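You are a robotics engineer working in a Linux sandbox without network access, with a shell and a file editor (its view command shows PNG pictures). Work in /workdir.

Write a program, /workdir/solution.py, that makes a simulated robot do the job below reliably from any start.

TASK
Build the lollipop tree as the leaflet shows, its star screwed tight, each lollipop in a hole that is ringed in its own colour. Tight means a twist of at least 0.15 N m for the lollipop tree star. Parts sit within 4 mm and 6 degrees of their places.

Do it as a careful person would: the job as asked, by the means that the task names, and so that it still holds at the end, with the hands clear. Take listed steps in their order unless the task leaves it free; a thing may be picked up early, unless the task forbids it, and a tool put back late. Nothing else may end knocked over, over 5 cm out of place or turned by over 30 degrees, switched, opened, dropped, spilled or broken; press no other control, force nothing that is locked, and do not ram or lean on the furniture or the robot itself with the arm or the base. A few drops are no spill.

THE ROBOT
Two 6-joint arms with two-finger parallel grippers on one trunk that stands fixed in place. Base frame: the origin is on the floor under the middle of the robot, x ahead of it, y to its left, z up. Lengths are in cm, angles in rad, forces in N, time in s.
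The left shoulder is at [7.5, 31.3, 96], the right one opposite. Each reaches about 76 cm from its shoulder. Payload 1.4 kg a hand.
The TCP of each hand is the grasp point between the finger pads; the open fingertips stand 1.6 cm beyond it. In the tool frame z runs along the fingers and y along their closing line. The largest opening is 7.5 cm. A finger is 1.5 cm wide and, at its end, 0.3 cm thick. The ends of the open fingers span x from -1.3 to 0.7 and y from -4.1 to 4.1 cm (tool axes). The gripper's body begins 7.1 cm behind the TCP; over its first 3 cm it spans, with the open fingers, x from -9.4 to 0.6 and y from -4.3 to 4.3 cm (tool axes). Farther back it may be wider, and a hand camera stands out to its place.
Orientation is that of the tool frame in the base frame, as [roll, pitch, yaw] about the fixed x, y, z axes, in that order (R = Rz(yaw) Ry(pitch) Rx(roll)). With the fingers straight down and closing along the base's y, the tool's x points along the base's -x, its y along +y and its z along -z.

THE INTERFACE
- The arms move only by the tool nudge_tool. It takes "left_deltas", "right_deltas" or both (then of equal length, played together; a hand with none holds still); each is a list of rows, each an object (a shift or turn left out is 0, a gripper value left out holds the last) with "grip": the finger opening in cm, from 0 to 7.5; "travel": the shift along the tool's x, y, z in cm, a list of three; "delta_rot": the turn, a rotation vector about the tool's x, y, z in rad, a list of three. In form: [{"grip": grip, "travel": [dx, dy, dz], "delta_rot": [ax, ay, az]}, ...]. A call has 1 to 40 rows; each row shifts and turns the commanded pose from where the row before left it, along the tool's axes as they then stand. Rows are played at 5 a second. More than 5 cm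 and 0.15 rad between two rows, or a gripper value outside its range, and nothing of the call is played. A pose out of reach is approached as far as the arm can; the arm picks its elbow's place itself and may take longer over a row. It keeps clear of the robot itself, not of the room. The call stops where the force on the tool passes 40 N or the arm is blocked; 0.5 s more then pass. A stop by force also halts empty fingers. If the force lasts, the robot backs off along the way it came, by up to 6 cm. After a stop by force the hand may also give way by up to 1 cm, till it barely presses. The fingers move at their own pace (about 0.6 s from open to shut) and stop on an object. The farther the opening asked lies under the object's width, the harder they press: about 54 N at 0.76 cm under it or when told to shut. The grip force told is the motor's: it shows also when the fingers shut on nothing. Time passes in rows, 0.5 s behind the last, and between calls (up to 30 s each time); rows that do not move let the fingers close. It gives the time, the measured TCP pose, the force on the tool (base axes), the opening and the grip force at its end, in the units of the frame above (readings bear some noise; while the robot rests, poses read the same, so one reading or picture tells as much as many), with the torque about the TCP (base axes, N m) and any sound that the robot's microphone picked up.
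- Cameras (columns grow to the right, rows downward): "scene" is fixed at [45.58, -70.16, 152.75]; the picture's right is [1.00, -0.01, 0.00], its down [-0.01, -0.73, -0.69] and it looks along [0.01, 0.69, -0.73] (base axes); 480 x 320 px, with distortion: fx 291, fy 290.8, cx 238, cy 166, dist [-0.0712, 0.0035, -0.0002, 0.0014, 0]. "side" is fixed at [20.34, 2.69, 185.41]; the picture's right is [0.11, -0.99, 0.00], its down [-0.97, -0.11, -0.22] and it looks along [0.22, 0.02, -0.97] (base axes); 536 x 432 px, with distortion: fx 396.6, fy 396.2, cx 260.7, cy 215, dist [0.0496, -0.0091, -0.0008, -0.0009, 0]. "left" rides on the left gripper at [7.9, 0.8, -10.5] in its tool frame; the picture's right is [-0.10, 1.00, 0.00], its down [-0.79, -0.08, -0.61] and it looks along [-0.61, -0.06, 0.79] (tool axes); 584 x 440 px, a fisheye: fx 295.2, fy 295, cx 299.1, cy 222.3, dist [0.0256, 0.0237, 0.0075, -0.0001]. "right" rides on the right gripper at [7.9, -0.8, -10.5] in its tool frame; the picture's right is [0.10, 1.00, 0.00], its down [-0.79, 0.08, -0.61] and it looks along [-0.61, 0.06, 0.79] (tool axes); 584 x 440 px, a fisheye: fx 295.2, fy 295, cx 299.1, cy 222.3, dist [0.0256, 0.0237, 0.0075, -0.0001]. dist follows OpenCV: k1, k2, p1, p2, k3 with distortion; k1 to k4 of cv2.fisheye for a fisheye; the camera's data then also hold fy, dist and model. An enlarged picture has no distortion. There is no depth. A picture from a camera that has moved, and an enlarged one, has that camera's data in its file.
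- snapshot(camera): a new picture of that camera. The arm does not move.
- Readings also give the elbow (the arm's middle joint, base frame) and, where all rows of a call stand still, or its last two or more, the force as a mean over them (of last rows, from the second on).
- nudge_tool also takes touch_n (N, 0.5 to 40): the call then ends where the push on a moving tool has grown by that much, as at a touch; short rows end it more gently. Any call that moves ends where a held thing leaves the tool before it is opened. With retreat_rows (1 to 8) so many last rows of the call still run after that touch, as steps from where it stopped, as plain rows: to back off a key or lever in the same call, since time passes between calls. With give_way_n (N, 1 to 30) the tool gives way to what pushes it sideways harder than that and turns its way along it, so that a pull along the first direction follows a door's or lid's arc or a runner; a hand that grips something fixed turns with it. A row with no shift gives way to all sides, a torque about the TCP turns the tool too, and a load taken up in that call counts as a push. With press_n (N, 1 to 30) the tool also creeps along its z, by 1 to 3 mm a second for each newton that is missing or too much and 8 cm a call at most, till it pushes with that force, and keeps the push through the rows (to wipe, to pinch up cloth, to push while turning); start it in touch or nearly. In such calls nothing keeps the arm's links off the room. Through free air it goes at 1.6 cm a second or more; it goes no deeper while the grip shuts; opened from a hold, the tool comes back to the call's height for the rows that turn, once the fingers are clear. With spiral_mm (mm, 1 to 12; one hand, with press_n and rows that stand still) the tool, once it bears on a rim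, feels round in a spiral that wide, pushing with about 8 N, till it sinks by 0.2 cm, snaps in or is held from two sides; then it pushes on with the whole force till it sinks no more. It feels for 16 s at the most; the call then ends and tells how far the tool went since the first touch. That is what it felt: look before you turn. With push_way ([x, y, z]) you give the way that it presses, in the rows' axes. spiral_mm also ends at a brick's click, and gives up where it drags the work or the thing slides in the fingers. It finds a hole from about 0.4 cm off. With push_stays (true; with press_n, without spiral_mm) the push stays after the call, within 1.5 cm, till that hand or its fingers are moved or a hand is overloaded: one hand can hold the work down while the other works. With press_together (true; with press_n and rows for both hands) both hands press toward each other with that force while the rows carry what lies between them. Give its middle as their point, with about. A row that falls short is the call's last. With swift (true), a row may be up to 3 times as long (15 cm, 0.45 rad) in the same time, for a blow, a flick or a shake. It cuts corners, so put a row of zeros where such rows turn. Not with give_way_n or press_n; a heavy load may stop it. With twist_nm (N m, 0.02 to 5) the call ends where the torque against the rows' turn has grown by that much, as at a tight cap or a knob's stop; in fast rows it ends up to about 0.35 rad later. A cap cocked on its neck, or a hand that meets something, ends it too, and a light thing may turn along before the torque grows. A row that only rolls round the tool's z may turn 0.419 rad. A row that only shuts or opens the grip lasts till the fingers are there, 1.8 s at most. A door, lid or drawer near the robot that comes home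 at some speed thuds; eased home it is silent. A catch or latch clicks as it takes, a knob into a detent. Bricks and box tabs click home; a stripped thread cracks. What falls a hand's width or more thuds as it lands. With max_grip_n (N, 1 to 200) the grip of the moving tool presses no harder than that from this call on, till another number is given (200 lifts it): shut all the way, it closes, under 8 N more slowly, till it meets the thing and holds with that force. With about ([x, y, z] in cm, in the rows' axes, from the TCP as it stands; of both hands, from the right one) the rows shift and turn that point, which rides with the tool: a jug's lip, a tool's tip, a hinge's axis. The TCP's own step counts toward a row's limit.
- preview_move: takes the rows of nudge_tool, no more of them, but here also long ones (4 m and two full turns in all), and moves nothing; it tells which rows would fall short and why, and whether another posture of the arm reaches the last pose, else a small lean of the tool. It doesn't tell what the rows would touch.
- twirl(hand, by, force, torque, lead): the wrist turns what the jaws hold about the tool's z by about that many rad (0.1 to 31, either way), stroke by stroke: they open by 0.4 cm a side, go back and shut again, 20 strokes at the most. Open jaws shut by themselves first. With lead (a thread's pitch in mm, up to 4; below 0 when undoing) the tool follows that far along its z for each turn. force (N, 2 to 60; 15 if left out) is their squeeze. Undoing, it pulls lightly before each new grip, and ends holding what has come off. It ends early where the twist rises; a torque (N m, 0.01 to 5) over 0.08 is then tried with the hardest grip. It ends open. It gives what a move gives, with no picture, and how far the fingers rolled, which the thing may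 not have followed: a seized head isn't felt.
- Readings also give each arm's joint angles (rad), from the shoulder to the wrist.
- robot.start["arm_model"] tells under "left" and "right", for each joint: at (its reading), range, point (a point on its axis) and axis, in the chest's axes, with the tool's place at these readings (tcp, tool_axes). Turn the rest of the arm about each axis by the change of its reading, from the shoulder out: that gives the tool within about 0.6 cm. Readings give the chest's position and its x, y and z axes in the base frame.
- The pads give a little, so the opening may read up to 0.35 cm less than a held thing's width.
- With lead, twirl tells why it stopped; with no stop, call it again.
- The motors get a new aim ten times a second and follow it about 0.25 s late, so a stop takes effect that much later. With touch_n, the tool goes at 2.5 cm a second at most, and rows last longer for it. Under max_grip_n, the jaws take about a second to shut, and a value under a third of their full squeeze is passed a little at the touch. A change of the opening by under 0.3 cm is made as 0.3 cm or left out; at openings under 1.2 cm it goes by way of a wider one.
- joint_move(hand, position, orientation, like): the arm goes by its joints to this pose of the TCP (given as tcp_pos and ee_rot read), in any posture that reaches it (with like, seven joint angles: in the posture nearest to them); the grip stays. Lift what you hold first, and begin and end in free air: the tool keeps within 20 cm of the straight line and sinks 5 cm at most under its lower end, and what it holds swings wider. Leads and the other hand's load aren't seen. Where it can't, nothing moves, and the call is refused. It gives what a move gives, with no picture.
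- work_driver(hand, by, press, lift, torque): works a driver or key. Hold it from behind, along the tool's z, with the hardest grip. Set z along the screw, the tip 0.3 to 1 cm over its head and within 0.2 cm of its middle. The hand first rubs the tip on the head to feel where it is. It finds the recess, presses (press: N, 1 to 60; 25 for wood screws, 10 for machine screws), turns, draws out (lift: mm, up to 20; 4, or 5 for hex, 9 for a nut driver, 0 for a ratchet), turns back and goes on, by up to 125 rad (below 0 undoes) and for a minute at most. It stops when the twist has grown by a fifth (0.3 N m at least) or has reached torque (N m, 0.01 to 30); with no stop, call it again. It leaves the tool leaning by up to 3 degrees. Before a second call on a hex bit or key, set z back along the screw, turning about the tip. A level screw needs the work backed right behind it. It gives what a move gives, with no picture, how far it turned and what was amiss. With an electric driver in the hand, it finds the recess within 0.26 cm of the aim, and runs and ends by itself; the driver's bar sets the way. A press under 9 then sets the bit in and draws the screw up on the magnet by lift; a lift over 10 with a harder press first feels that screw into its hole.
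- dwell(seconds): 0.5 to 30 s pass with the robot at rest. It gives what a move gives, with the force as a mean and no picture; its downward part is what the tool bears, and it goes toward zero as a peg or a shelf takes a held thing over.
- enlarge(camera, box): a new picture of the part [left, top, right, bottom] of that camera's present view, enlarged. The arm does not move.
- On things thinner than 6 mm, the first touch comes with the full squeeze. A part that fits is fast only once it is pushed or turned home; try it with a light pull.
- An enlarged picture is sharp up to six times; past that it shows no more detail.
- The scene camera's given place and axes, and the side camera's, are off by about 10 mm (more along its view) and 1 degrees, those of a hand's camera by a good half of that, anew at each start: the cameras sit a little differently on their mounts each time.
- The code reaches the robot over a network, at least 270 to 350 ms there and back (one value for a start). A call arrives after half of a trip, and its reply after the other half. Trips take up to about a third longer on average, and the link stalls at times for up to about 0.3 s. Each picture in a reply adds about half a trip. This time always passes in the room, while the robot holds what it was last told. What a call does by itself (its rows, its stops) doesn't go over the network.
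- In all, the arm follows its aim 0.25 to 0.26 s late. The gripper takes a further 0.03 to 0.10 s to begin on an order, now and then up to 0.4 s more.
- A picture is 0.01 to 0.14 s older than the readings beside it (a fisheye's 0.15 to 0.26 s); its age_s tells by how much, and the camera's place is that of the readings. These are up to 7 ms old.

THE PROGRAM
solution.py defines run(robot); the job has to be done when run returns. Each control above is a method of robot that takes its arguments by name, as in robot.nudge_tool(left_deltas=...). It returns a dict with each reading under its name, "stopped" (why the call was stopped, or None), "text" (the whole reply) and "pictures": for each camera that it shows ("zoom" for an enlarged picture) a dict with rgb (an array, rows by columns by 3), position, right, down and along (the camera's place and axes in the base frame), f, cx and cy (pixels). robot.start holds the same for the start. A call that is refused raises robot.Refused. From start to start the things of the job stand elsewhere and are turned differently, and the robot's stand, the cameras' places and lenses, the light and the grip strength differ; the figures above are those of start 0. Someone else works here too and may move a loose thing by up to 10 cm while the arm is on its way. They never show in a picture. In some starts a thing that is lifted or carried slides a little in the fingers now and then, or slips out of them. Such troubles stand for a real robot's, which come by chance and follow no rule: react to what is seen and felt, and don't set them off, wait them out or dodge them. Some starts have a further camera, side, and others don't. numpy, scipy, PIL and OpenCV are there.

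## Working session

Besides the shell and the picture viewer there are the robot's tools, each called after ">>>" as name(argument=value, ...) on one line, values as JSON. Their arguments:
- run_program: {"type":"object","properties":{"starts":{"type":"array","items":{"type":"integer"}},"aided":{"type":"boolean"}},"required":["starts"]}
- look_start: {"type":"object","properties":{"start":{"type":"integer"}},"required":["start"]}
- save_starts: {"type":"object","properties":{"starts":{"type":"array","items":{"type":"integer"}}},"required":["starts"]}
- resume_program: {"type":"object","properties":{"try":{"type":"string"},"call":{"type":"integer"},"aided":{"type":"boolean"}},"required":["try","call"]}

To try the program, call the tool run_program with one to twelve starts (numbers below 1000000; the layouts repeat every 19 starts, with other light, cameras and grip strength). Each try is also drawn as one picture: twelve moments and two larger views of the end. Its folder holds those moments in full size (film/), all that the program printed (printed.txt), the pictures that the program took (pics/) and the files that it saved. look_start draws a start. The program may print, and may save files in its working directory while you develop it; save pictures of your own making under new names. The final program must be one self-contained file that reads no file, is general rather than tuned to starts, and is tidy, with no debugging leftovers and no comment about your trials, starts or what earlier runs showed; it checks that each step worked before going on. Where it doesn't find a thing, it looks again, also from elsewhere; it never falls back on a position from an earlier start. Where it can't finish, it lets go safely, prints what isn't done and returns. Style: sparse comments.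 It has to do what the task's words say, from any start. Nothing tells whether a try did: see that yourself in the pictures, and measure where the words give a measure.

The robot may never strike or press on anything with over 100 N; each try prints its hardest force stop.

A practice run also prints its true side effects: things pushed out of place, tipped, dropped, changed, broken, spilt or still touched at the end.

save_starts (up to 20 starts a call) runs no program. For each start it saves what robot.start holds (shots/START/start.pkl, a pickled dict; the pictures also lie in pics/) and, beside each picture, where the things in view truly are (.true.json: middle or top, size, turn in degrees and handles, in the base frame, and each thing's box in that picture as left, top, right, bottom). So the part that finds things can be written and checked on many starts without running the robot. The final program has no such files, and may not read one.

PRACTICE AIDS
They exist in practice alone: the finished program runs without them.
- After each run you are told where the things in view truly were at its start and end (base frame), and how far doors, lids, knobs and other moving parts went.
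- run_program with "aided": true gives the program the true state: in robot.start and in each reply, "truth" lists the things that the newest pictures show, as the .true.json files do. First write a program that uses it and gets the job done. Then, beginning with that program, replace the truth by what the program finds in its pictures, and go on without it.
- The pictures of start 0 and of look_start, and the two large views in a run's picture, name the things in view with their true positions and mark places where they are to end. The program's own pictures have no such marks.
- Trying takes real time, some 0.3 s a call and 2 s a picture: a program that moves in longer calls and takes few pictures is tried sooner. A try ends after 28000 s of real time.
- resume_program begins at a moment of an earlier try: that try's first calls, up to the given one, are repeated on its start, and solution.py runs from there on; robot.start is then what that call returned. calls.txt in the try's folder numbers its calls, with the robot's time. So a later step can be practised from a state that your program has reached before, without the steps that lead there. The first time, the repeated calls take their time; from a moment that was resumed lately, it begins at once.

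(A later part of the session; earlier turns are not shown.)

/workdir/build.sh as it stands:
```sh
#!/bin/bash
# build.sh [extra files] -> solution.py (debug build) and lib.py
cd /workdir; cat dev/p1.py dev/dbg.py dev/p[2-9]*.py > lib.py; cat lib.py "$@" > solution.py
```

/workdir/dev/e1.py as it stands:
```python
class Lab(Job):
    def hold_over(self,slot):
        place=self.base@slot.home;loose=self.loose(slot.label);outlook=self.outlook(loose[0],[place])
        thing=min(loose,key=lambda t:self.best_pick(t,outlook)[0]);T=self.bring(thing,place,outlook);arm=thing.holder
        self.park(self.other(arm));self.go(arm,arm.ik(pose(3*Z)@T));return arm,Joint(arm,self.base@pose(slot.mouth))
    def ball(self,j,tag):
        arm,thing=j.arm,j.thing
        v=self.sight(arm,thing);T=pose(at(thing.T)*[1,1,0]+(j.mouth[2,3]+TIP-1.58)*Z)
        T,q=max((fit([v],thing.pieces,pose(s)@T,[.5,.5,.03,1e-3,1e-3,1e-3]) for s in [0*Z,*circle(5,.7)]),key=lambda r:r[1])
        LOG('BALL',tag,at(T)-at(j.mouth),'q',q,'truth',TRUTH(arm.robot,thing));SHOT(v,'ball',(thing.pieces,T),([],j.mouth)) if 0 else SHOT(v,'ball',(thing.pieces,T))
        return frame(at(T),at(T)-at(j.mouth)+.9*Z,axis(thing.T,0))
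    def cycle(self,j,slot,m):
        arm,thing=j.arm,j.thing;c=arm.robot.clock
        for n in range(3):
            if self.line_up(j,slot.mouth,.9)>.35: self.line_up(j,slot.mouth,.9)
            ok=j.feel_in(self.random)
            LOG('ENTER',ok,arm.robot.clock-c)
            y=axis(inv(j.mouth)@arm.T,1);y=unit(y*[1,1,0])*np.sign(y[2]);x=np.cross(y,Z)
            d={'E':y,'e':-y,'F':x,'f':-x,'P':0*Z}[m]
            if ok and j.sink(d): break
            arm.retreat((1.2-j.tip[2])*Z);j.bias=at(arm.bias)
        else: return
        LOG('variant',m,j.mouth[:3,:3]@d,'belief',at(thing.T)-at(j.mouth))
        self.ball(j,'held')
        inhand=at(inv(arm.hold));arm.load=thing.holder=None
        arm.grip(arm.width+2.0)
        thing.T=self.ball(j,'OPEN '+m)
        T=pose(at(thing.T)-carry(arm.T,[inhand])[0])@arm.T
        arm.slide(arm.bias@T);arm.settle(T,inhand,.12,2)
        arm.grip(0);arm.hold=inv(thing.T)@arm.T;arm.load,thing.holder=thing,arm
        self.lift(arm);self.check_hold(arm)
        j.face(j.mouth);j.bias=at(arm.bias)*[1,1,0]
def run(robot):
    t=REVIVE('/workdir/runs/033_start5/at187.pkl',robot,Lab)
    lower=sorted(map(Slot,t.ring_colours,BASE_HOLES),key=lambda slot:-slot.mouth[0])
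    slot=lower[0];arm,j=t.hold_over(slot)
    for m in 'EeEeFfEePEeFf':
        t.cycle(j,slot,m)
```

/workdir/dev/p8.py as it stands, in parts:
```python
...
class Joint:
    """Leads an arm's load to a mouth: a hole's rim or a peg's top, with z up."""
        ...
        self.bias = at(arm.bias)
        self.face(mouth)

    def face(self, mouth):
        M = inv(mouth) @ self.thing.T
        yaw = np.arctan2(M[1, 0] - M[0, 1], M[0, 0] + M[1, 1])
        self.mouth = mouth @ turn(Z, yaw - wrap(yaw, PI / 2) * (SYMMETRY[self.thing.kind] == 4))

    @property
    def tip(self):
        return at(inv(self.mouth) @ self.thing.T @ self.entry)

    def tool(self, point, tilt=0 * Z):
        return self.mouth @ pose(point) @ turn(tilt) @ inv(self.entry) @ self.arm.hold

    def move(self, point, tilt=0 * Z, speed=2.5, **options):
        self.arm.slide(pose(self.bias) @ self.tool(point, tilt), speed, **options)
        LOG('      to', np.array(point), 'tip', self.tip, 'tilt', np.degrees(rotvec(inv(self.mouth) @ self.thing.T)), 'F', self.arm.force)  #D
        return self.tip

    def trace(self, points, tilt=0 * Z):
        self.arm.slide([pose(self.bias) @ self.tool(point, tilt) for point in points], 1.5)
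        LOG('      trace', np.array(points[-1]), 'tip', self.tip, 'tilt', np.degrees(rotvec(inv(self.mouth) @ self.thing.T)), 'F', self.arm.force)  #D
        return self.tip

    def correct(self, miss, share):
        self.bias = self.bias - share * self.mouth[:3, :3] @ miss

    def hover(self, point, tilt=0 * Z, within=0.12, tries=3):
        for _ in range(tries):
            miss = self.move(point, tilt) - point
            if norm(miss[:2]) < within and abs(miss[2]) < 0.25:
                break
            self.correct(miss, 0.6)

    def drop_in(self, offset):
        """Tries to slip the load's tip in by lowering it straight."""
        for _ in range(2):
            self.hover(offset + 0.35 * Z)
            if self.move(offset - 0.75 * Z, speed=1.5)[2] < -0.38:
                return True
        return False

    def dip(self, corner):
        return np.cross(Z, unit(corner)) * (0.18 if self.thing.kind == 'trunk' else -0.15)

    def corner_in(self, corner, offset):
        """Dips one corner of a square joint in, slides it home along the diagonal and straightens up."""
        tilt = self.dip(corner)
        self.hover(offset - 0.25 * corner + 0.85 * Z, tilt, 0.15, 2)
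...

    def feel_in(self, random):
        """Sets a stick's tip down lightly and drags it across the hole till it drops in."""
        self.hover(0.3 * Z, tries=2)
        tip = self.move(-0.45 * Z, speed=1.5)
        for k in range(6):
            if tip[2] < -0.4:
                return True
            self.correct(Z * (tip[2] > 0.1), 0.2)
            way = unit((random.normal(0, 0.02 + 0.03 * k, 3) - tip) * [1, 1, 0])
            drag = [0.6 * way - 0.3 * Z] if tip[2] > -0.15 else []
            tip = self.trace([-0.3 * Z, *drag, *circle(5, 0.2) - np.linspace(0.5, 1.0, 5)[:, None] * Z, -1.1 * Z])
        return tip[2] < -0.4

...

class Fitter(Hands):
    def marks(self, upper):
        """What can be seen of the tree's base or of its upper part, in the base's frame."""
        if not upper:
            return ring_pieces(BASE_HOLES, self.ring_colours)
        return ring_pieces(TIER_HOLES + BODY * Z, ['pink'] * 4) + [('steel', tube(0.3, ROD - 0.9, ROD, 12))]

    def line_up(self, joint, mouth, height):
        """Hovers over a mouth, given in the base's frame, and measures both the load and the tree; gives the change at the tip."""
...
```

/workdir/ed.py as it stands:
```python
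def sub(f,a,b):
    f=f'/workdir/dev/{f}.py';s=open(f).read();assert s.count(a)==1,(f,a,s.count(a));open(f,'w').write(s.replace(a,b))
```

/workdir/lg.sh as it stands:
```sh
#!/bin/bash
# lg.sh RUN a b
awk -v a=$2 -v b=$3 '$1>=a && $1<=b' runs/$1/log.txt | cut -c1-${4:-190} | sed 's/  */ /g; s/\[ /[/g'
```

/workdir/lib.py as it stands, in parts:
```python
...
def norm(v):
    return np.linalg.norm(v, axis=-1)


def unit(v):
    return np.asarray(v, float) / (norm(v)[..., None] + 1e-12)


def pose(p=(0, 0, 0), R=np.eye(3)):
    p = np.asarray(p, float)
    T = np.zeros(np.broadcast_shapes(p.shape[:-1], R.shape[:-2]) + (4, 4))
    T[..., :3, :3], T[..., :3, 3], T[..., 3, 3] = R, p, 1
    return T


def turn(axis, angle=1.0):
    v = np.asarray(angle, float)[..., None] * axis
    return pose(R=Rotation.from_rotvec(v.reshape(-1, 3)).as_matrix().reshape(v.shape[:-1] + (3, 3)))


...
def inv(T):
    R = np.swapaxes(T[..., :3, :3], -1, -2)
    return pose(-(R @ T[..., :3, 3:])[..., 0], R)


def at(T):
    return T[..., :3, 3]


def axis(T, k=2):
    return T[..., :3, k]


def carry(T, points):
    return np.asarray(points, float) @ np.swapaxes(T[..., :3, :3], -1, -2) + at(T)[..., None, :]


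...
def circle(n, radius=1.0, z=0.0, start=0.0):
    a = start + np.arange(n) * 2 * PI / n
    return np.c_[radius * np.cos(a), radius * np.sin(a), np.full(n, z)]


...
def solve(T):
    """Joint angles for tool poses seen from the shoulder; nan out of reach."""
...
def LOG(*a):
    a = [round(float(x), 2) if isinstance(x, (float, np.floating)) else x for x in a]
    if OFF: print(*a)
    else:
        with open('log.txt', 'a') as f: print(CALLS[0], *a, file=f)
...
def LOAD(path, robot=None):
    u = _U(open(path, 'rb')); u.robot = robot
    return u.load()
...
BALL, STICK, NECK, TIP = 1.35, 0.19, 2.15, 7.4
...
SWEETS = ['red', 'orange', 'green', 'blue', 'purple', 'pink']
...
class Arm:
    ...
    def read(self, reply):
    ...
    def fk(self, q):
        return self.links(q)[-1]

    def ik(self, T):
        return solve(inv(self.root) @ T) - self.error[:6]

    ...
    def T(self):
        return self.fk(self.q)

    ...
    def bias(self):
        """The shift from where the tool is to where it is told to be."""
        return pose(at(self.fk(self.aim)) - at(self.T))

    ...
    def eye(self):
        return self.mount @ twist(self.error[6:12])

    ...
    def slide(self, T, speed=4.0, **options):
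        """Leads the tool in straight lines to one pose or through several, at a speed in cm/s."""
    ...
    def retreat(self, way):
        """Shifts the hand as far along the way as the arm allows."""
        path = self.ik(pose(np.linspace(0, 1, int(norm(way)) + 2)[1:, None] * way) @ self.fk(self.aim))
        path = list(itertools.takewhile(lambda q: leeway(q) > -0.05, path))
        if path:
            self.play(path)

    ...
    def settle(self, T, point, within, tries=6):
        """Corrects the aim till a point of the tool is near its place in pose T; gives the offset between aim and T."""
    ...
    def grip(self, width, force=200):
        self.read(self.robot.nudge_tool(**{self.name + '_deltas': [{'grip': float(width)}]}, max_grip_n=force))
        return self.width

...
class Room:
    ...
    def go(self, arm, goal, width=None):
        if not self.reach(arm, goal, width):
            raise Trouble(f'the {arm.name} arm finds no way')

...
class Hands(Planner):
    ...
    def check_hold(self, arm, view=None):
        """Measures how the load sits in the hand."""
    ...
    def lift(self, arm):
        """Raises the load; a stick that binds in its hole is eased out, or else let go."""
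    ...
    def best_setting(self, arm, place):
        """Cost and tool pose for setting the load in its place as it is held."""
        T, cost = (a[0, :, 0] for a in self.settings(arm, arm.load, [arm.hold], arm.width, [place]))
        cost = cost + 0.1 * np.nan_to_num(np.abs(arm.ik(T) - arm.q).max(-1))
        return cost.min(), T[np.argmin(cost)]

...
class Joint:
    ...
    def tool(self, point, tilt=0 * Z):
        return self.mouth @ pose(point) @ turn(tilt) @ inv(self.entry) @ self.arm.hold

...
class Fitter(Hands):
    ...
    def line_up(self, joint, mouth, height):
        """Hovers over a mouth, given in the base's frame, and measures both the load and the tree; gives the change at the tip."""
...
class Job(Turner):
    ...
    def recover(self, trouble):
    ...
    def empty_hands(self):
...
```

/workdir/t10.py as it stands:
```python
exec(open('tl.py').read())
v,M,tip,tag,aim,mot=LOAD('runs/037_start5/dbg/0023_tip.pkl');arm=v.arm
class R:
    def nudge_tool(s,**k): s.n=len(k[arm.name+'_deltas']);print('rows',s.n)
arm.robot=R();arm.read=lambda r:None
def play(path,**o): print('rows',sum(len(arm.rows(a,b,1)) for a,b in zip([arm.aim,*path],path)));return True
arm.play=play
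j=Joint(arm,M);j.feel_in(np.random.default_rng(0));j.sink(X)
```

```bash
cd /workdir; ./lg.sh 039_start5 14 200 | cut -c1-150 | grep -v "spot\|evidence\|tree" | sed 's/ F .*//'
```

```text
15 to [0.09 0.07 0.9 ] tip [0.14 0.18 1.07] tilt [0.26 0.02 0.17]
16 hold red lollipop [-0.09 0.11 1. ] [-0.09 -0.63 -0.77] moved [0.04 0.06 0.02] 2.74 q 0.52
17 to [0. 0. 0.3] tip [0.27 -0.02 0.46] tilt [0.15 -0.64 0.05]
18 to [0. 0. 0.3] tip [0.21 0.04 0.34] tilt [0.16 -0.3 0.03]
19 to [-0. -0. -0.45] tip [0.22 -0.1 -0.03] tilt [-0.13 -0.56 0.06]
20 trace [-0. -0. -1.1] tip [0.06 -0.02 -1.19] tilt [0.1 -0.24 -0.07]
20 ENTER True 9.1
21 trace [0.34 -0.08 -1.8 ] tip [0.04 0.13 -1.52] tilt [0.84 2.35 0.12]
21 variant E [-0.17 -0.99 0. ] belief [0.03 -0.33 5.87]
22 BALL held [0.24 -0.28 5.82] q 0.41 truth ([52.3, 6.8, 80.0], 2, -176.0)
24 BALL OPEN E [-0.31 -0.72 5.82] q 0.39 truth ([52.2, 6.7, 80.0], 6, -176.0)
31 hold red lollipop [-0.33 0.06 0.85] [-0.05 -0.67 -0.74] moved [-0.18 -0.17 -0.16] 0.69 q 0.57
32 to [0.12 0.09 0.9 ] tip [0.2 0.16 1.06] tilt [0.47 0.42 0.06]
33 hold red lollipop [-0.32 0.05 0.82] [-0.06 -0.68 -0.74] moved [0. -0. -0.03] 0.34 q 0.62
34 to [0. 0. 0.3] tip [0.1 0.06 0.55] tilt [0.13 0.52 -0. ]
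35 to [-0. -0. -0.45] tip [0.15 0.18 -0.09] tilt [0.23 0.14 -0.04]
36 trace [-0. -0. -1.1] tip [0.04 -0.06 -1.13] tilt [0.14 0.03 -0.12]
36 ENTER True 9.8
37 trace [-0.34 0.07 -1.8 ] tip [-0.09 0.11 -1.4 ] tilt [-0.49 -3.13 -0.1 ]
37 variant e [0.14 0.99 -0. ] belief [0.14 0.52 5.99]
38 BALL held [0.15 0.42 5.83] q 0.61 truth ([52.4, 7.2, 80.2], 4, -177.0)
40 BALL OPEN e [0.24 0.64 5.82] q 0.65 truth ([52.5, 7.2, 80.0], 5, -177.0)
44 hold red lollipop [-0.26 0.02 0.75] [-0.08 -0.66 -0.75] moved [-0.02 0. -0.04] 1.24 q 0.48
45 to [0.11 0.08 0.9 ] tip [-0.03 -0.06 0.55] tilt [-0.78 -0.3 -0.22]
47 hold red lollipop [-0.23 0.07 0.81] [-0.07 -0.65 -0.76] moved [0.02 0.05 0.06] 0.98 q 0.64
48 to [0. 0. 0.3] tip [-0.05 0.05 0.4 ] tilt [0.18 -0.33 -0.07]
49 to [-0. -0. -0.45] tip [-0.03 0.12 -0.14] tilt [0.3 -0.35 -0.01]
50 trace [-0. -0. -1.1] tip [-0.06 0.05 -0.92] tilt [0.17 -0.3 -0.11]
50 ENTER True 9.7
51 trace [0.34 -0.07 -1.8 ] tip [-0. 0.07 -1.57] tilt [0.76 2.44 0.17]
51 variant E [-0.16 -0.99 0. ] belief [-0.02 -0.29 5.82]
52 BALL held [-0.01 -0.32 5.82] q 0.53 truth ([52.4, 6.8, 80.0], 2, -177.0)
54 BALL OPEN E [-0.09 -0.55 5.82] q 0.47 truth ([52.3, 6.7, 80.0], 5, -177.0)
60 hold red lollipop [-0.33 0.22 0.8 ] [-0.05 -0.67 -0.74] moved [-0.01 -0.03 -0.03] 1.03 q 0.42
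61 to [0.12 0.09 0.9 ] tip [0.15 0.09 0.97] tilt [0.07 0.16 -0.03]
62 hold red lollipop [-0.39 0.05 0.71] [-0.07 -0.69 -0.72] moved [-0.06 -0.17 -0.09] 1.73 q 0.63
63 to [0. 0. 0.3] tip [0.07 -0.27 0.04] tilt [-0.74 0.51 -0.37]
64 to [0. 0. 0.3] tip [0.06 -0.15 0.39] tilt [-0.41 0.44 -0.37]
65 to [-0. -0. -0.45] tip [0.07 0.18 -0.08] tilt [0.11 0.14 -0.34]
66 trace [-0. -0. -1.1] tip [0.04 0.05 -0.22] tilt [-0.05 -0.35 -0.24]
67 trace [-0. -0. -1.1] tip [0.15 0.29 -0.07] tilt [0.36 -0.61 -0.26]
68 trace [-0. -0. -1.1] tip [0.19 0.4 -0.08] tilt [0.72 -0.71 -0.18]
69 trace [-0. -0. -1.1] tip [0.16 0.25 -0.09] tilt [0.39 -0.65 -0.05]
70 trace [-0. -0. -1.1] tip [0.04 0.31 -0.1 ] tilt [0.4 -0.46 0.05]
71 trace [-0. -0. -1.1] tip [0.1 0.37 -0.08] tilt [0.54 -0.64 -0.04]
71 ENTER False 26.7
73 to [0.09 0.07 0.9 ] tip [0.02 0.06 0.58] tilt [-0.39 -0.41 -0.02]
74 hold red lollipop [-0.36 0.07 0.69] [-0.07 -0.68 -0.73] moved [0.03 0.02 -0.02] 0.89 q 0.59
75 to [0. 0. 0.3] tip [-0.23 -0.08 -0.05] tilt [-0.37 -0.33 0.08]
76 to [0. 0. 0.3] tip [-0.06 -0.04 0.14] tilt [-0.15 -0.39 -0.04]
77 to [-0. -0. -0.45] tip [-0.02 0.08 -0.2 ] tilt [0.08 -0.44 -0.03]
78 trace [-0. -0. -1.1] tip [-0.03 0.03 -0.9 ] tilt [0.14 -0.46 0. ]
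78 ENTER True 36.4
79 trace [-0.34 0.07 -1.8 ] tip [-0.19 0.1 -1.63] tilt [-0.49 -2.68 -0.13]
79 variant e [0.16 0.99 -0. ] belief [0.13 0.56 5.76]
80 BALL held [0.1 0.55 5.82] q 0.64 truth ([52.4, 7.1, 80.0], 3, -177.0)
82 BALL OPEN e [0.15 0.69 5.82] q 0.6 truth ([52.4, 7.2, 80.0], 5, -177.0)
86 hold red lollipop [-0.49 0.03 0.59] [-0.06 -0.67 -0.74] moved [0. -0.11 -0.09] 2.38 q 0.57
87 to [0.1 0.08 0.9 ] tip [-0.3 0.28 1.11] tilt [-0.03 -0.08 0.16]
88 hold red lollipop [-0.51 0.02 0.62] [-0.06 -0.67 -0.74] moved [-0.02 -0.01 0.03] 0.1 q 0.6
89 to [0. 0. 0.3] tip [-0.25 -0.03 0.25] tilt [-0.45 0.05 -0.06]
90 to [0. 0. 0.3] tip [-0.18 -0.06 0.26] tilt [-0.45 0.04 -0.06]
91 to [-0. -0. -0.45] tip [-0. 0.13 -0.07] tilt [0.05 -0.1 -0.07]
92 trace [-0. -0. -1.1] tip [0.1 0.44 -0.06] tilt [0.66 -0.28 0.2 ]
93 trace [-0. -0. -1.1] tip [0.12 0.27 -0.06] tilt [0.33 -0.24 0.33]
94 trace [-0. -0. -1.1] tip [0.04 0.04 -0.71] tilt [-0.25 -0.06 0.07]
94 ENTER True 17.4
95 trace [-0.07 -0.34 -1.8 ] tip [-0.02 -0.09 -1.58] tilt [3.13 -0.81 0.1 ]
95 variant
96 BALL held [-0.57 0.12 5.82] q 0.4 truth ([52.1, 7.0, 80.0], 4, -177.0)
98 BALL OPEN
105 hold red lollipop [-0.54 0.37 0.77] [-0.1 -0.65 -0.75] moved [-0.12 -0.01 -0.08] 4.56 q 0.29
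106 to [0.1 0.09 0.9 ] tip [-0.15 0.42 1.3 ] tilt [0.3 -0.17 0.1 ]
108 hold red lollipop [-0.48 0.32 0.84] [-0.05 -0.64 -0.77] moved [0.06 -0.05 0.06] 3.34 q 0.32
109 to [0.14 0.12 0.9 ] tip [-0.13 0.37 1.24] tilt [0.14 -0.32 0.02]
111 hold red lollipop [-0.28 0.08 1.01] [-0.03 -0.68 -0.73] moved [0.19 -0.24 0.17] 3.18 q 0.34
112 to [0. 0. 0.3] tip [0.05 0.1 0.71] tilt [0.25 0.06 -0.38]
113 to [0. 0. 0.3] tip [-0.14 -0.05 0.09] tilt [-0.34 0.07 -0.17]
114 to [-0. -0. -0.45] tip [-0.11 0.06 -0.34] tilt [-0.15 0.03 -0.15]
115 trace [-0. -0. -1.1] tip [-0.12 0.01 -1.22] tilt [-0.15 0.02 -0.09]
115 ENTER True 15.6
```

```bash
cd /workdir && for r in 028_start4 028_start5 033_start0 033_start2 033_start5 033_start15; do echo $r; grep -E " left .*\(\[" runs/$r/log.txt | grep -E "80\.[0-9]\]|89\.[6-9]\]" | sed -E 's/.*\(\[(.*)\], ([0-9]+),.*/\2/' | tr '\n' ' '; echo; done; for r in 029 030 031 032; do echo $r; grep -vE "to \[|spot|hold|tree|evidence|take|width|pick|setting| go " runs/${r}_start4/log.txt | cut -c1-150 | sed 's/  */ /g; s/\[ /[/g' | head -24; done
```

```text
028_start4
7 2 6 6 7 5 5 7 7 7 8 3 5 
028_start5

033_start0
6 6 5 5 2 7 5 1 7 6 7 3 8 1 6 7 6 
033_start2
7 5 5 5 5 5 6 6 
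033_start5
5 2 8 6 6 9 6 7 4 6 5 6 
033_start15
7 8 8 6 6 7 5 5 
029
030
1 [0.35 nan nan nan 0.3 0.7 ]
3 c aim [0.35 1.17 0.44 1.16 0.3 0.7 ] mine [0.35 1.2 0.42 1.17 0.3 0.7 ] told [-0.35 1.21 0.41 1.18 1.27 -0.7 ] clock: 160.1 | left_tcp_pos: [
4 c aim [0.35 1.17 0.44 1.16 0.3 0.7 ] mine [0.35 1.21 0.4 1.19 0.3 0.7 ] told [-0.35 1.21 0.41 1.18 1.27 -0.7 ] clock: 161.5 | left_tcp_pos: [
5 c aim [0.35 1.17 0.44 1.16 0.3 0.7 ] mine [0.35 1.21 0.4 1.19 0.3 0.7 ] told [-0.35 1.21 0.42 1.18 1.27 -0.7 ] clock: 162.8 | left_tcp_pos: [
6 c aim [0.35 1.17 0.44 1.16 0.3 0.7 ] mine [0.35 1.21 0.41 1.19 0.3 0.7 ] told [-0.35 1.2 0.42 1.18 1.27 -0.7 ] clock: 164.2 | left_tcp_pos: [
8 e aim [0.35 1.2 0.44 1.16 0.3 0.7 ] mine [0.35 1.24 0.41 1.18 0.3 0.7 ] told [-0.35 1.25 0.4 1.19 1.27 -0.7 ] clock: 166.7 | left_tcp_pos: [
9 e aim [0.35 1.2 0.44 1.16 0.3 0.7 ] mine [0.35 1.24 0.41 1.18 0.3 0.7 ] told [-0.35 1.25 0.4 1.19 1.27 -0.7 ] clock: 168.1 | left_tcp_pos: [
10 [0.35 nan nan nan 0.3 0.7 ]
13 c aim [0.35 nan nan nan 0.3 0.7 ] mine [0.35 1.2 0.31 1.18 0.31 0.71] told [-0.35 1.22 0.27 1.21 1.26 -0.71] clock: 175.0 | left_tcp_pos: 
14 c aim [0.35 nan nan nan 0.3 0.7 ] mine [0.35 1.2 0.31 1.18 0.31 0.71] told [-0.35 1.22 0.27 1.21 1.26 -0.71] clock: 176.4 | left_tcp_pos: 
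15 c aim [0.35 nan nan nan 0.3 0.7 ] mine [0.35 nan nan nan 0.31 0.71] told [-0.35 1.22 0.27 1.21 1.26 -0.71] clock: 177.7 | left_tcp_pos: 
031
032
1 dict_keys(['stopped', 'text', 'every row is in reach', 'pictures']) every row is in reach
1 pre 0 14 every row is in reach
3 pre 1 16 every row is in reach
5 pre 2 15 every row is in reach
7 pre 3 9 every row is in reach
9 pre 4 20 every row is in reach
11 pre 5 13 every row is in reach
13 pre 6 15 every row is in reach
15 pre 7 16 every row is in reach
17 pre 8 14 every row is in reach
19 pre 9 16 every row is in reach
21 pre 10 18 every row is in reach
23 pre 11 7 every row is in reach
25 pre 12 19 every row is in reach
27 pre 13 9 every row is in reach
29 pre 14 18 every row is in reach
31 pre 15 5 every row is in reach
33 pre 16 16 every row is in reach
35 pre 17 11 every row is in reach
37 pre 18 16 every row is in reach
39 pre 19 6 every row is in reach
41 pre 20 13 every row is in reach
43 pre 21 16 every row is in reach
45 pre 22 30 every row is in reachgrep: runs/029_start4/log.txt: No such file or directory
grep: runs/031_start4/log.txt: No such file or directory
```

```bash
cd /workdir && cat t7.py; ./lg.sh 033_start5 228 240 150
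```

```text
from tl import *
import re
R=[]
for run in sys.argv[1:]:
    cur=None;prev=None
    for line in open(f'runs/{run}/log.txt'):
        n=int(line.split()[0]) if line.split()[0].isdigit() else -1
        V=[np.array(x.split(),float) for x in re.findall(r'\[([-0-9. e+]+)\]',line)]
        if '  tree [' in line:
            v,sh=LOAD(f'runs/{run}/dbg/{n:04d}_tree.pkl');tree=sh[0][1];T=sh[1][1]
            cur=None
            if sh[1][0][0][0] in SWEETS:
                tip=at(inv(tree)@T@pose(-TIP*Z));eye=at(inv(tree)@v.T)-tip;a=unit(eye*[1,1,0])
                cur=dict(run=run,n=n,B=np.array([a,np.cross(Z,a),Z]),ang=np.degrees(angle(eye,Z)),ax=axis(inv(v.tool)@T),arm=v.arm.name)
        elif '  to [' in line and cur:
            if abs(V[0][2]+.75)<.01: R.append(dict(cur,m=n,hover=cur['B']@prev,tip=cur['B']@V[1],F=V[3][2],ok=V[1][2]<-.38,home=None))
            if abs(V[0][2]+2.1)<.01 and V[1][2]<-1.15: R[-1]['home']=cur['B']@V[1]
            prev=V[1]
pickle.dump(R,open('land.pkl','wb'))
ok=np.array([r['ok'] for r in R]);print(len(R),ok.sum(),sum(r['home'] is not None for r in R))
im=np.full((500,1500,3),255,np.uint8)
for k,key in enumerate(['hover','tip','home']):
    c=np.array([250+500*k,250]);cv2.circle(im,tuple(c.tolist()),int(.215*400),(0,0,0),1);cv2.line(im,(int(c[0])-200,250),(int(c[0])+200,250),(0,0,0));cv2.line(im,(int(c[0]),50),(int(c[0]),450),(0,0,0))
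    for r in sorted(R,key=lambda r:r['ok']):
        if r[key] is not None: cv2.circle(im,tuple((c+r[key][:2]*400).astype(int).tolist()),3,(0,160,0) if r['home'] is not None else (0,0,255) if r['ok'] else (255,0,0),-1)
Image.fromarray(im).save('a.png')
for run in sys.argv[1:]:
  for arm in 'left','right':
    L=[r for r in R if r['run']==run and r['arm']==arm]
    if L: print(run,arm,len(L),'ok',sum(r['ok'] for r in L),'home',np.mean([r['home'] for r in L if r['home'] is not None] or [np.zeros(3)],0),'contact z',np.percentile([r['tip'][2] for r in L if not r['ok']],[10,50,90]))
228 to [-0.12 0.16 0.35] tip [-0.07 0.08 0.21] tilt [-0.07 -0.64 -0.17] F [-4. 0.7 -1. ]
229 to [-0.12 0.16 -0.75] tip [-0.08 0.08 -0.58] tilt [-0.16 -0.62 -0.17] F [6.3 -0.8 0.8]
230 to [-0. -0. -1.3] tip [-0.11 -0.05 -1.51] tilt [-0.17 -0.61 -0.17] F [7. -1. -0.1]
231 to [-0. -0. -2.1] tip [-0.1 -0.03 -1.64] tilt [-0.17 -0.63 -0.17] F [3.4 0.6 2.2]
232 to [-0.1 -0.03 -1.79] tip [-0.14 0. -1.58] tilt [-0.07 -0.66 -0.13] F [-0.7 0.5 -1.3]
235 spot red lollipop [0.28 0.46 -0.13] [-0. -0. -0.] q 0.86
235 left [0.28 0.46 -0.13] [-0. 0. 1.] ([52.4, 7.3, 80.0], 5, -176.0) 387.2
237 spot red lollipop [-0.03 -0.04 0.03] [-0. -0. -0.] q 0.82
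237 RESULT A calls 31 held [-0.22 0.01 5.82] off [0.28 0.46 -0.13] y [-0.75 0.17 -0.64] ([52.4, 7.3, 80.0], 5, -176.0) ([52.4, 7.3, 80.0], 5, -17
239 width 0.0 2.62 39.4
```

```bash
cd /workdir && export OMP_NUM_THREADS=1 OPENBLAS_NUM_THREADS=1; cat > t11.py <<'E'
from tl import *
import re
R=[]
if not os.path.exists('slide.pkl'):
  for run in ['033_start0','033_start2','033_start5','033_start15']:
    cur=None;prev=None;grp=0
    for line in open(f'runs/{run}/log.txt'):
        n=int(line.split()[0]) if line.split()[0].isdigit() else -1
        V=[np.array(x.split(),float) for x in re.findall(r'\[([-0-9. e+]+)\]',line)]
        if ' setting ' in line: grp+=1
        if '  tree [' in line:
            v,sh=LOAD(f'runs/{run}/dbg/{n:04d}_tree.pkl');tree=sh[0][1];T=sh[1][1];cur=None
            if sh[1][0][0][0] in SWEETS:
                M=inv(tree)@T;B=(tree@turn(Z,np.arctan2(M[1,0]-M[0,1],M[0,0]+M[1,1])))[:3,:3]
                tip=at(inv(v.tool)@T@pose(-TIP*Z));P=carry(v.arm.fk(v.q+1e-4*np.eye(7,6,-1)),[tip])[:,0];J=((P[1:]-P[0])/1e-4).T
                cur=dict(g=(run,grp),B=B,J=J,q=v.q)
        elif '  to [' in line and cur:
            if abs(V[0][2]+.75)<.01 and V[1][2]>-.15: R.append(dict(cur,s=cur['B']@(V[1]-prev),p=1.1-(prev[2]-V[1][2])))
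            prev=V[1]
  pickle.dump(R,open('slide.pkl','wb'))
R=pickle.load(open('slide.pkl','rb'))
G=[[r for r in R if r['g']==g] for g in dict.fromkeys(r['g'] for r in R)];G=[g for g in G if len(g)>=5]
D=[(np.mean([r['J'] for r in g],0),np.mean([r['s'] for r in g],0),np.mean([r['p'] for r in g]),len(g),np.std([r['s'] for r in g],0)) for g in G]
def pred(J,p,k,mu):
    C=J/k@J.T;f=np.linalg.solve(C,p*Z)
    if norm(f[:2])<mu*f[2]: return np.zeros(2)
    t=unit(f[:2])
    for _ in range(30):
        d=C@np.r_[mu*t,1];s=d[:2]*p/d[2];t=unit(t-unit(s)*.5)
    return s
def res(x): return np.concatenate([(pred(J,p,np.exp(np.r_[x[0],0,x[1:5]]),x[5])-s[:2])*min(n,12)**.5 for J,s,p,n,_ in D])
for x0 in [0,0,-2,-2,-2,.3],[0,0,-.7,-2,-2,.2]:
    x0=np.array(x0,float);r=least_squares(lambda x:np.r_[res(x),(x-x0)*.05],x0,diff_step=1e-3,x_scale=1);x=r.x;print(np.exp(x[:5]),x[5],np.std(res(x)),np.std(res(x0)),np.std(res(np.r_[x[:5],9])))
for J,s,p,n,sd in D: print(n,round(p,2),s[:2],sd[:2],pred(J,p,np.exp(np.r_[x[0],0,x[1:5]]),x[5]),pred(J,p,np.exp(np.r_[x[0],0,x[1:5]]),0))
E
python t11.py
```

```text
[5.3  3.64 1.27 7.47 0.35] 0.33618033316201357 0.10820315116529446 0.42459465202189445 0.4839475219249354
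[5.49 3.46 1.32 7.67 0.34] 0.3464860411774341 0.10816818896294214 0.43400759498515884 0.4839475219249354
13 0.67 [ 0.24 -0.1 ] [0.07 0.05] [ 0.2  -0.09] [ 0.25 -0.09]
8 0.8 [ 0.28 -0.09] [0.21 0.11] [ 0.27 -0.1 ] [ 0.35 -0.1 ]
10 0.67 [ 0.23 -0.09] [0.08 0.06] [ 0.25 -0.1 ] [ 0.3  -0.12]
12 0.96 [ 0.19 -0.14] [0.23 0.07] [ 0.27 -0.09] [ 0.4 -0.1]
12 0.85 [0.32 0.16] [0.12 0.08] [0.28 0.13] [0.34 0.14]
12 0.8 [0.29 0.11] [0.1  0.03] [0.27 0.13] [0.32 0.14]
12 0.77 [0.27 0.1 ] [0.08 0.04] [0.26 0.12] [0.31 0.13]
12 0.76 [0.28 0.12] [0.08 0.03] [0.26 0.12] [0.31 0.13]
12 0.81 [0.34 0.13] [0.08 0.06] [0.27 0.13] [0.33 0.14]
12 0.72 [0.27 0.14] [0.15 0.08] [0.24 0.11] [0.29 0.12]
6 0.67 [ 0.13 -0.07] [0.12 0.03] [ 0.18 -0.06] [ 0.3  -0.08]
11 0.66 [ 0.22 -0.07] [0.07 0.06] [ 0.22 -0.08] [ 0.32 -0.08]
11 0.71 [ 0.3  -0.07] [0.07 0.05] [ 0.22 -0.08] [ 0.33 -0.07]
8 0.75 [0.14 0.08] [0.09 0.04] [0.22 0.11] [0.31 0.14]
5 0.72 [0.22 0.08] [0.1  0.03] [0.22 0.1 ] [0.31 0.11]
12 0.81 [ 0.24 -0.09] [0.15 0.06] [ 0.27 -0.13] [ 0.31 -0.13]
11 0.76 [ 0.23 -0.09] [0.13 0.07] [ 0.25 -0.12] [ 0.28 -0.13]
10 0.85 [ 0.22 -0.11] [0.13 0.07] [ 0.28 -0.13] [ 0.32 -0.14]
5 0.73 [ 0.26 -0.08] [0.08 0.04] [ 0.24 -0.11] [ 0.28 -0.12]
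12 0.86 [0.26 0.09] [0.17 0.05] [0.27 0.08] [0.33 0.07]
6 0.69 [0.26 0.13] [0.16 0.07] [0.22 0.06] [0.27 0.06]
11 0.76 [0.25 0.03] [0.13 0.05] [0.25 0.07] [0.3  0.05]
6 0.77 [0.22 0.07] [0.15 0.09] [0.26 0.07] [0.31 0.06]
9 0.72 [ 0.28 -0.12] [0.1  0.04] [ 0.28 -0.13] [ 0.32 -0.15]
5 0.93 [ 0.29 -0.13] [0.06 0.03] [ 0.37 -0.17] [ 0.41 -0.2 ]
11 0.78 [0.3  0.07] [0.16 0.05] [0.31 0.09] [0.38 0.11]
10 0.7 [0.3  0.09] [0.1  0.03] [0.29 0.08] [0.34 0.09]
11 0.8 [0.37 0.09] [0.06 0.02] [0.34 0.09] [0.39 0.1 ]
12 0.77 [0.32 0.07] [0.14 0.04] [0.33 0.09] [0.38 0.1 ]
11 0.87 [0.39 0.11] [0.11 0.07] [0.37 0.1 ] [0.43 0.11]
12 0.77 [0.3  0.07] [0.16 0.07] [0.33 0.09] [0.38 0.1 ]
10 0.64 [ 0.14 -0.06] [0.05 0.05] [ 0.16 -0.06] [ 0.26 -0.07]
9 0.69 [ 0.26 -0.04] [0.14 0.02] [ 0.25 -0.05] [ 0.39 -0.07]
9 0.65 [ 0.3  -0.04] [0.09 0.01] [ 0.24 -0.04] [ 0.38 -0.05]
10 0.68 [ 0.36 -0.06] [0.16 0.08] [ 0.28 -0.05] [ 0.42 -0.06]
10 0.68 [0.29 0.15] [0.05 0.05] [0.26 0.17] [0.31 0.19]
8 0.68 [0.28 0.16] [0.09 0.05] [0.26 0.16] [0.31 0.18]
6 0.67 [0.25 0.11] [0.06 0.03] [0.25 0.15] [0.3  0.17]
12 0.73 [ 0.25 -0.08] [0.05 0.04] [ 0.23 -0.09] [ 0.3  -0.09]
12 0.84 [ 0.28 -0.11] [0.16 0.09] [ 0.3 -0.1] [ 0.37 -0.11]
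19 0.81 [ 0.27 -0.08] [0.11 0.04] [ 0.28 -0.1 ] [ 0.35 -0.1 ]
12 0.84 [ 0.32 -0.11] [0.16 0.06] [ 0.29 -0.1 ] [ 0.37 -0.1 ]
12 0.77 [ 0.26 -0.08] [0.18 0.04] [ 0.27 -0.09] [ 0.34 -0.09]
11 0.76 [ 0.18 -0.06] [0.14 0.03] [ 0.25 -0.09] [ 0.32 -0.09]
11 0.84 [0.26 0.14] [0.17 0.05] [0.27 0.12] [0.34 0.14]
11 0.82 [0.35 0.17] [0.15 0.09] [0.27 0.12] [0.33 0.13]
12 0.84 [0.25 0.1 ] [0.15 0.09] [0.27 0.12] [0.34 0.13]
12 0.83 [0.32 0.12] [0.1  0.05] [0.27 0.12] [0.34 0.13]
11 0.82 [0.16 0.1 ] [0.17 0.07] [0.27 0.12] [0.33 0.13]
12 0.86 [0.27 0.11] [0.18 0.08] [0.28 0.12] [0.35 0.13]
13 0.69 [ 0.19 -0.09] [0.11 0.06] [ 0.24 -0.09] [ 0.33 -0.12]
9 0.78 [ 0.24 -0.07] [0.09 0.05] [ 0.23 -0.07] [ 0.38 -0.07]
11 0.74 [ 0.16 -0.07] [0.08 0.05] [ 0.22 -0.06] [ 0.36 -0.07]
```

```bash
cd /workdir && export OMP_NUM_THREADS=1 OPENBLAS_NUM_THREADS=1
python - <<'E'
from ed import sub
s=open('dev/p8.py').read()
a=s.index('    def feel_in(self');b=s.index('class Fitter')
s=s[:a]+'''    @property
    def down(self):
        """The way to aim for a straight push down, as the arm yields mostly at its shoulder."""
        out = (at(self.mouth) - self.arm.shoulder) @ self.mouth[:3, :3]
        return -Z + out * [1, 1, 0] * out[2] / norm(out[:2]) ** 2

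    def feel_in(self, random):
        """Presses a stick's tip into its hole; where it misses, drags it lightly across."""
        self.hover(0.3 * Z, tries=2)
        hole, path = 0 * Z, [0 * Z]
        for k in range(5):
            tip = self.trace(path + list(hole + circle(4, 0.15) + np.linspace(0.4, 1.0, 4)[:, None] * self.down))
            if tip[2] < -0.4:
                return True
            hole, path = random.normal(0, 0.04 * k, 3) * [1, 1, 0], []
            way = unit((hole - tip) * [1, 1, 0])
            for pull in 0.4, 0.7, 1.0:
                if tip[2] > -0.2 and (hole - tip) @ way > 0.03:
                    self.correct(Z * (tip[2] > 0.1), 0.2)
                    tip = self.trace([hole + 0.3 * self.down, hole + pull * way + 0.3 * self.down])
        return False

    def sink(self, side, lean=0.045, push=0.35):
        """Lowers a stick to its hole's bottom, leaning it lightly on the rim, as a loose one would topple much farther."""
        tilt, bottom = lean * np.cross(Z, side), push * side - 1.55 * Z
        path = [bottom + 0.7 * Z] * 3
        for press in 0.6, 1.2:
            if self.trace([*path, bottom, bottom + press * self.down, bottom + 0.2 * self.down], tilt)[2] < -1.42:
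                return True
            path = list(circle(4, 0.3, -2))
        return self.tip[2] < -1.25


'''+s[b:]
open('dev/p8.py','w').write(s)
s=open('dev/e1.py').read()
s=s.replace("        j.face(j.mouth);j.bias=at(arm.bias)*[1,1,0]\n","        cost,T=self.best_setting(arm,self.base@slot.home);LOG('cost',cost);self.go(arm,arm.ik(pose(3*Z)@T))\n")
s=s.replace("""    for m in 'EeEeFfEePEeFf':
        t.cycle(j,slot,m)""","""    for m in 'EeFfEeFfEeFf':
        try: t.cycle(Joint(arm,t.base@pose(slot.mouth)),slot,m)
        except Trouble as e:
            LOG('TROUBLE',e);arm.retreat(3*Z);t.recover(e);t.empty_hands();arm,j=t.hold_over(slot)""")
open('dev/e1.py','w').write(s)
E
./build.sh dev/e1.py; python t10.py | tail -5
```

```text
      trace [-1.42 -0.15 -0.3 ] tip [ 0.29 -0.02  0.32] tilt [ 0.26 -0.24  0.  ] F [-8.7  1.7 -0.6]
rows 24
      trace [ 0.32 -0.06 -1.75] tip [ 0.29 -0.02  0.32] tilt [ 0.26 -0.24  0.  ] F [-8.7  1.7 -0.6]
rows 36
      trace [ 0.32 -0.06 -1.75] tip [ 0.29 -0.02  0.32] tilt [ 0.26 -0.24  0.  ] F [-8.7  1.7 -0.6]
```

>>> resume_program(try="033_start5", call=187, aided=true)

```text
start 5: the program ran to its end; ended at 727 s after 280 calls; force stops 0; side effects: wk lolly is still touched; picture: runs/040_start5/film.png
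truly, at the start (base frame, cm): lollipop tree trunk middle [65.4, 37.8, 75.5], turned -87.0 degrees; lollipop tree upper tier middle [32.7, 43.0, 76.4], turned 37.0 degrees; lollipop tree bead middle [33.0, -11.0, 76.2], turned -90.0 degrees; red ball lollipop middle [51.4, 43.4, 79.3], turned -90.0 degrees; orange ball lollipop middle [47.0, -32.6, 76.2], turned -90.0 degrees; green ball lollipop middle [31.0, -31.3, 76.2], turned -1.0 degrees; blue ball lollipop middle [37.1, 30.9, 76.2], turned 76.0 degrees; purple ball lollipop middle [52.2, -31.6, 76.2], turned 85.0 degrees; red ball lollipop middle [63.8, 26.7, 75.3], turned 144.0 degrees; orange ball lollipop middle [44.4, 31.4, 79.3], turned -90.0 degrees; green ball lollipop middle [39.6, -31.6, 76.2], turned 136.0 degrees; blue ball lollipop middle [45.8, 43.5, 76.2], turned -140.0 degrees; purple ball lollipop middle [57.5, 25.7, 75.3], turned 98.0 degrees; pink ball lollipop middle [44.6, -11.5, 79.3], turned -90.0 degrees; pink ball lollipop middle [47.8, 48.9, 75.3], turned 169.0 degrees; pink ball lollipop middle [51.4, -11.4, 79.3], turned -90.0 degrees
truly, at the end (base frame, cm): lollipop tree trunk middle [43.5, 7.0, 83.6], turned -90.0 degrees; lollipop tree upper tier middle [43.5, 6.9, 86.5], turned 0.0 degrees; lollipop tree bead middle [33.0, -11.0, 76.2], turned -90.0 degrees; red ball lollipop middle [52.0, 7.2, 83.4], turned 135.0 degrees; orange ball lollipop middle [47.0, -32.6, 76.2], turned -90.0 degrees; green ball lollipop middle [31.0, -31.3, 76.2], turned -1.0 degrees; blue ball lollipop middle [37.1, 30.9, 76.2], turned 76.0 degrees; purple ball lollipop middle [52.2, -31.6, 76.2], turned 85.0 degrees; red ball lollipop middle [63.8, 26.7, 75.3], turned 145.0 degrees; orange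 ball lollipop middle [44.3, 31.3, 79.3], turned -90.0 degrees; green ball lollipop middle [39.6, -31.6, 76.2], turned 136.0 degrees; blue ball lollipop middle [45.8, 43.5, 76.2], turned -140.0 degrees; purple ball lollipop middle [57.5, 25.7, 75.3], turned 98.0 degrees; pink ball lollipop middle [44.6, -11.5, 79.3], turned -90.0 degrees; pink ball lollipop middle [47.8, 48.9, 75.3], turned 169.0 degrees; pink ball lollipop middle [51.3, -11.3, 79.3], turned -90.0 degrees
```

```bash
cd /workdir; ./lg.sh 040_start5 14 300 | grep -E "ENTER|variant|BALL|TROUBLE|-1\.75|bound" | sed 's/ F \[[^]]*\]$//; s/truth//; s/, -\?[0-9.]*)$//'
```

```text
24 ENTER True 15.7
25 trace [0.31 -0.14 -1.75] tip [-0.02 -0.04 -1.56] tilt [0.45 2.46 0.37]
25 variant E [-0.18 -0.98 0. ] belief [-0.09 -0.28 5.83]
26 BALL held [0.03 -0.38 5.82] q 0.52  ([52.2, 6.8, 80.0], 2
28 BALL OPEN E [-0.25 -0.67 5.82] q 0.49  ([52.2, 6.7, 80.0], 5
43 ENTER True 9.3
44 trace [-0.37 0.01 -1.75] tip [-0.19 0.04 -1.53] tilt [-0.64 -2.8 -0.34]
44 variant e [0.16 0.99 -0. ] belief [0.1 0.57 5.86]
45 BALL held [0.19 0.41 5.82] q 0.64  ([52.4, 7.2, 80.1], 3
47 BALL OPEN e [0.16 0.69 5.82] q 0.64  ([52.4, 7.3, 80.0], 5
60 ENTER True 9.7
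61 trace [-0.11 -0.4 -1.75] tip [0.03 -0.12 -1.61] tilt [3.49 -0.76 -0.05]
61 variant F [-0.98 0.17 -0. ] belief [-0.58 0.06 5.78]
62 BALL held [-0.59 0.04 5.82] q 0.4  ([52.1, 7.0, 80.1], 4
64 BALL OPEN F [-0.79 0.17 5.82] q 0.4  ([52.0, 7.1, 80.0], 5
79 ENTER True 9.3
80 trace [0.03 0.28 -1.75] tip [-0.12 -0.08 -1.52] tilt [-3.79 1.28 0.15]
80 variant f [1. -0.02 0. ] belief [0.4 0.05 5.86]
81 BALL held [0.5 -0.05 5.82] q 0.64  ([52.5, 7.0, 80.0], 4
83 BALL OPEN f [0.49 -0.08 5.82] q 0.77  ([52.6, 7.0, 80.0], 4
101 ENTER True 15.1
102 trace [0.31 -0.14 -1.75] tip [0.01 -0.02 -1.58] tilt [0.64 2.75 0.24]
102 variant E [-0.15 -0.99 0. ] belief [-0.09 -0.35 5.82]
103 BALL held [-0.09 -0.33 5.82] q 0.59  ([52.3, 6.7, 80.0], 2
105 BALL OPEN E [-0.09 -0.78 5.82] q 0.47  ([52.2, 6.6, 80.0], 5
119 ENTER True 9.3
120 trace [-0.38 0. -1.75] tip [-0.02 -0.07 -1.6 ] tilt [-0.52 -3.16 -0.33]
120 variant e [0.14 0.99 -0. ] belief [-0.03 0.44 5.79]
121 BALL held [0.02 0.4 5.82] q 0.62  ([52.2, 7.3, 80.1], 4
123 BALL OPEN e [-0.08 0.61 5.82] q 0.7  ([52.2, 7.3, 80.0], 5
138 ENTER True 9.3
139 trace [-0.09 -0.41 -1.75] tip [-0.03 -0.05 -1.51] tilt [2.91 -1.06 -0.04]
139 variant F [-1. -0.02 -0. ] belief [-0.45 0.1 5.87]
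140 BALL held [-0.21 0.55 5.82] q 0.42  ([52.1, 7.2, 80.0], 4
142 BALL OPEN F [-0.82 0.11 5.82] q 0.4  ([52.0, 7.2, 80.0], 6
157 ENTER True 9.1
158 trace [-0.01 0.29 -1.75] tip [0.04 0.07 -1.6 ] tilt [-3.15 -0.31 -0.13]
158 variant f [1. 0.08 0. ] belief [0.47 0.1 5.79]
159 BALL held [0.47 0.12 5.82] q 0.66  ([52.5, 7.1, 80.0], 3
161 BALL OPEN f [0.73 0.54 5.82] q 0.63  ([52.6, 7.3, 80.0], 7
173 TROUBLE the tree is not where it was
174 TROUBLE Shifted('the tree is not where it was')
195 TROUBLE Lost('the red lollipop got lost')
232 ENTER True 15.5
233 trace [-0.28 -0.14 -1.75] tip [-0.1 0.04 -1.57] tilt [0.28 -2.31 0.09]
233 variant e [0.82 0.57 -0. ] belief [0.36 0.18 5.83]
234 BALL held [0.39 -0.02 5.82] q 0.64  ([52.5, 7.1, 80.0], 3
236 BALL OPEN e [0.48 0.14 5.82] q 0.7  ([52.5, 7.3, 80.0], 6
249 ENTER True 9.4
250 trace [0.15 -0.39 -1.75] tip [0.01 0.08 -1.59] tilt [3.17 1.62 -0.25]
250 variant F [-0.56 0.83 -0.01] belief [-0.33 0.29 5.79]
251 BALL held [-0.43 0.36 5.82] q 0.61  ([52.1, 7.3, 80.0], 6
253 BALL OPEN F [-0.35 0.18 5.82] q 0.65  ([52.1, 7.3, 80.0], 6
267 ENTER True 8.1
268 trace [-0.04 0.29 -1.75] tip [-0.01 0.13 -1.6 ] tilt [-2.56 -0.9 0.63]
268 variant f [0.56 -0.83 0.01] belief [0.25 -0.35 5.8 ]
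269 BALL held [0.26 -0.63 5.81] q 0.62  ([52.4, 7.0, 80.0], 1
271 BALL OPEN f [0.26 -0.4 5.82] q 0.76  ([52.4, 7.0, 80.0], 1
```

```bash
cd /workdir && export OMP_NUM_THREADS=1 OPENBLAS_NUM_THREADS=1
python - <<'E'
s=open('/workdir/dev/e1.py').read()
a=s.index('    def cycle(');b=s.index('def run(')
s=s[:a]+'''    def cycle(self,j,slot,m):
        arm,thing=j.arm,j.thing;c=arm.robot.clock
        for n in range(3):
            if self.line_up(j,slot.mouth,.9)>.35: self.line_up(j,slot.mouth,.9)
            ok=j.feel_in(self.random)
            LOG('ENTER',ok,arm.robot.clock-c)
            y=axis(inv(j.mouth)@arm.T,1);flat=norm(y[:2]);d=unit(y*[1,1,0])*np.sign(y[2])*(1 if m.isupper() else -1)
            lean,push=(.1,.3) if m in 'Hh' else (0,0)
            if ok and j.sink(d,lean,push): break
            arm.retreat((1.2-j.tip[2])*Z);j.bias=at(arm.bias)
        else: return
        D=j.mouth[:3,:3]@d;inhand=at(inv(arm.hold));cage=lambda:carry(arm.T,[inhand])[0]-at(j.mouth)
        LOG('variant',m,D,flat,'belief',cage())
        arm.load=thing.holder=None
        arm.grip(arm.width+.9);gap=.37/flat
        T=lambda b:pose(j.bias+D*(b-TIP*lean))@j.tool(-1.58*Z,lean*np.cross(Z,d))
        if m in 'Gg': arm.slide(T(1.0+gap),2.5);LOG('  cage',cage(),cage()@D-gap)
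        thing.T=self.ball(j,'far')
        arm.slide(T(-.35-gap),2);LOG('  cage',cage(),cage()@D+gap)
        if cage()@D+gap>-.15: arm.slide(T(-.7-gap-(cage()@D+gap)),2);LOG('  cage',cage(),cage()@D+gap)
        arm.slide(T(-.3),3);arm.grip(arm.width+1)
        thing.T=self.ball(j,'OPEN '+m)
        T=pose(at(thing.T)-carry(arm.T,[inhand])[0])@arm.T
        arm.slide(arm.bias@T);arm.settle(T,inhand,.12,2)
        arm.grip(0);arm.hold=inv(thing.T)@arm.T;arm.load,thing.holder=thing,arm
        self.lift(arm);self.check_hold(arm)
        cost,T=self.best_setting(arm,self.base@slot.home);LOG('cost',cost);self.go(arm,arm.ik(pose(3*Z)@T))
'''+s[b:].replace("'EeFfEeFfEeFf'","'GgHhGgHhGgHh'")
open('/workdir/dev/e1.py','w').write(s)
E
./build.sh dev/e1.py;  ./lg.sh 040_start5 162 200 | cut -c1-150| head -30
```

```text
167 hold red lollipop [-0.2 0.04 0.78] [-0.02 -0.69 -0.72] moved [-0.12 -0.13 -0.16] 0.94 q 0.65
167 cost 0.5
170 to [0.12 0.09 0.9 ] tip [0.17 0.02 0.83] tilt [-0.48 -0.25 -0.25] F [4.4 -1.3 -0.2]
171 hold red lollipop [-0.12 0.07 0.68] [-0. -0.68 -0.74] moved [0.08 0.03 -0.1 ] 1.95 q 0.6
171 tree [0.53 0.05 0.18] [-0.19 -0.08 0.14] q 0.56
172 to [0.15 0.11 0.9 ] tip [0.14 0.16 1.19] tilt [0.28 -0.11 -0.05] F [-13. 2.6 -2. ]
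173 hold red lollipop [-0.1 0.06 0.62] [-0.01 -0.67 -0.74] moved [0.03 -0.01 -0.06] 0.33 q 0.58
173 tree [-0.12 -0.14 0. ] [-0.02 -0. 0.21] q 0.06
173 TROUBLE the tree is not where it was
174 TROUBLE Shifted('the tree is not where it was')
188 base [0.09 -0.06 -0.12] [-0.06 -0.12 0.2 ] 20
190 set aside red lollipop [29.42 41.69 78.74] [0.22 0.91 0.36] 6.98
195 TROUBLE Lost('the red lollipop got lost')
```

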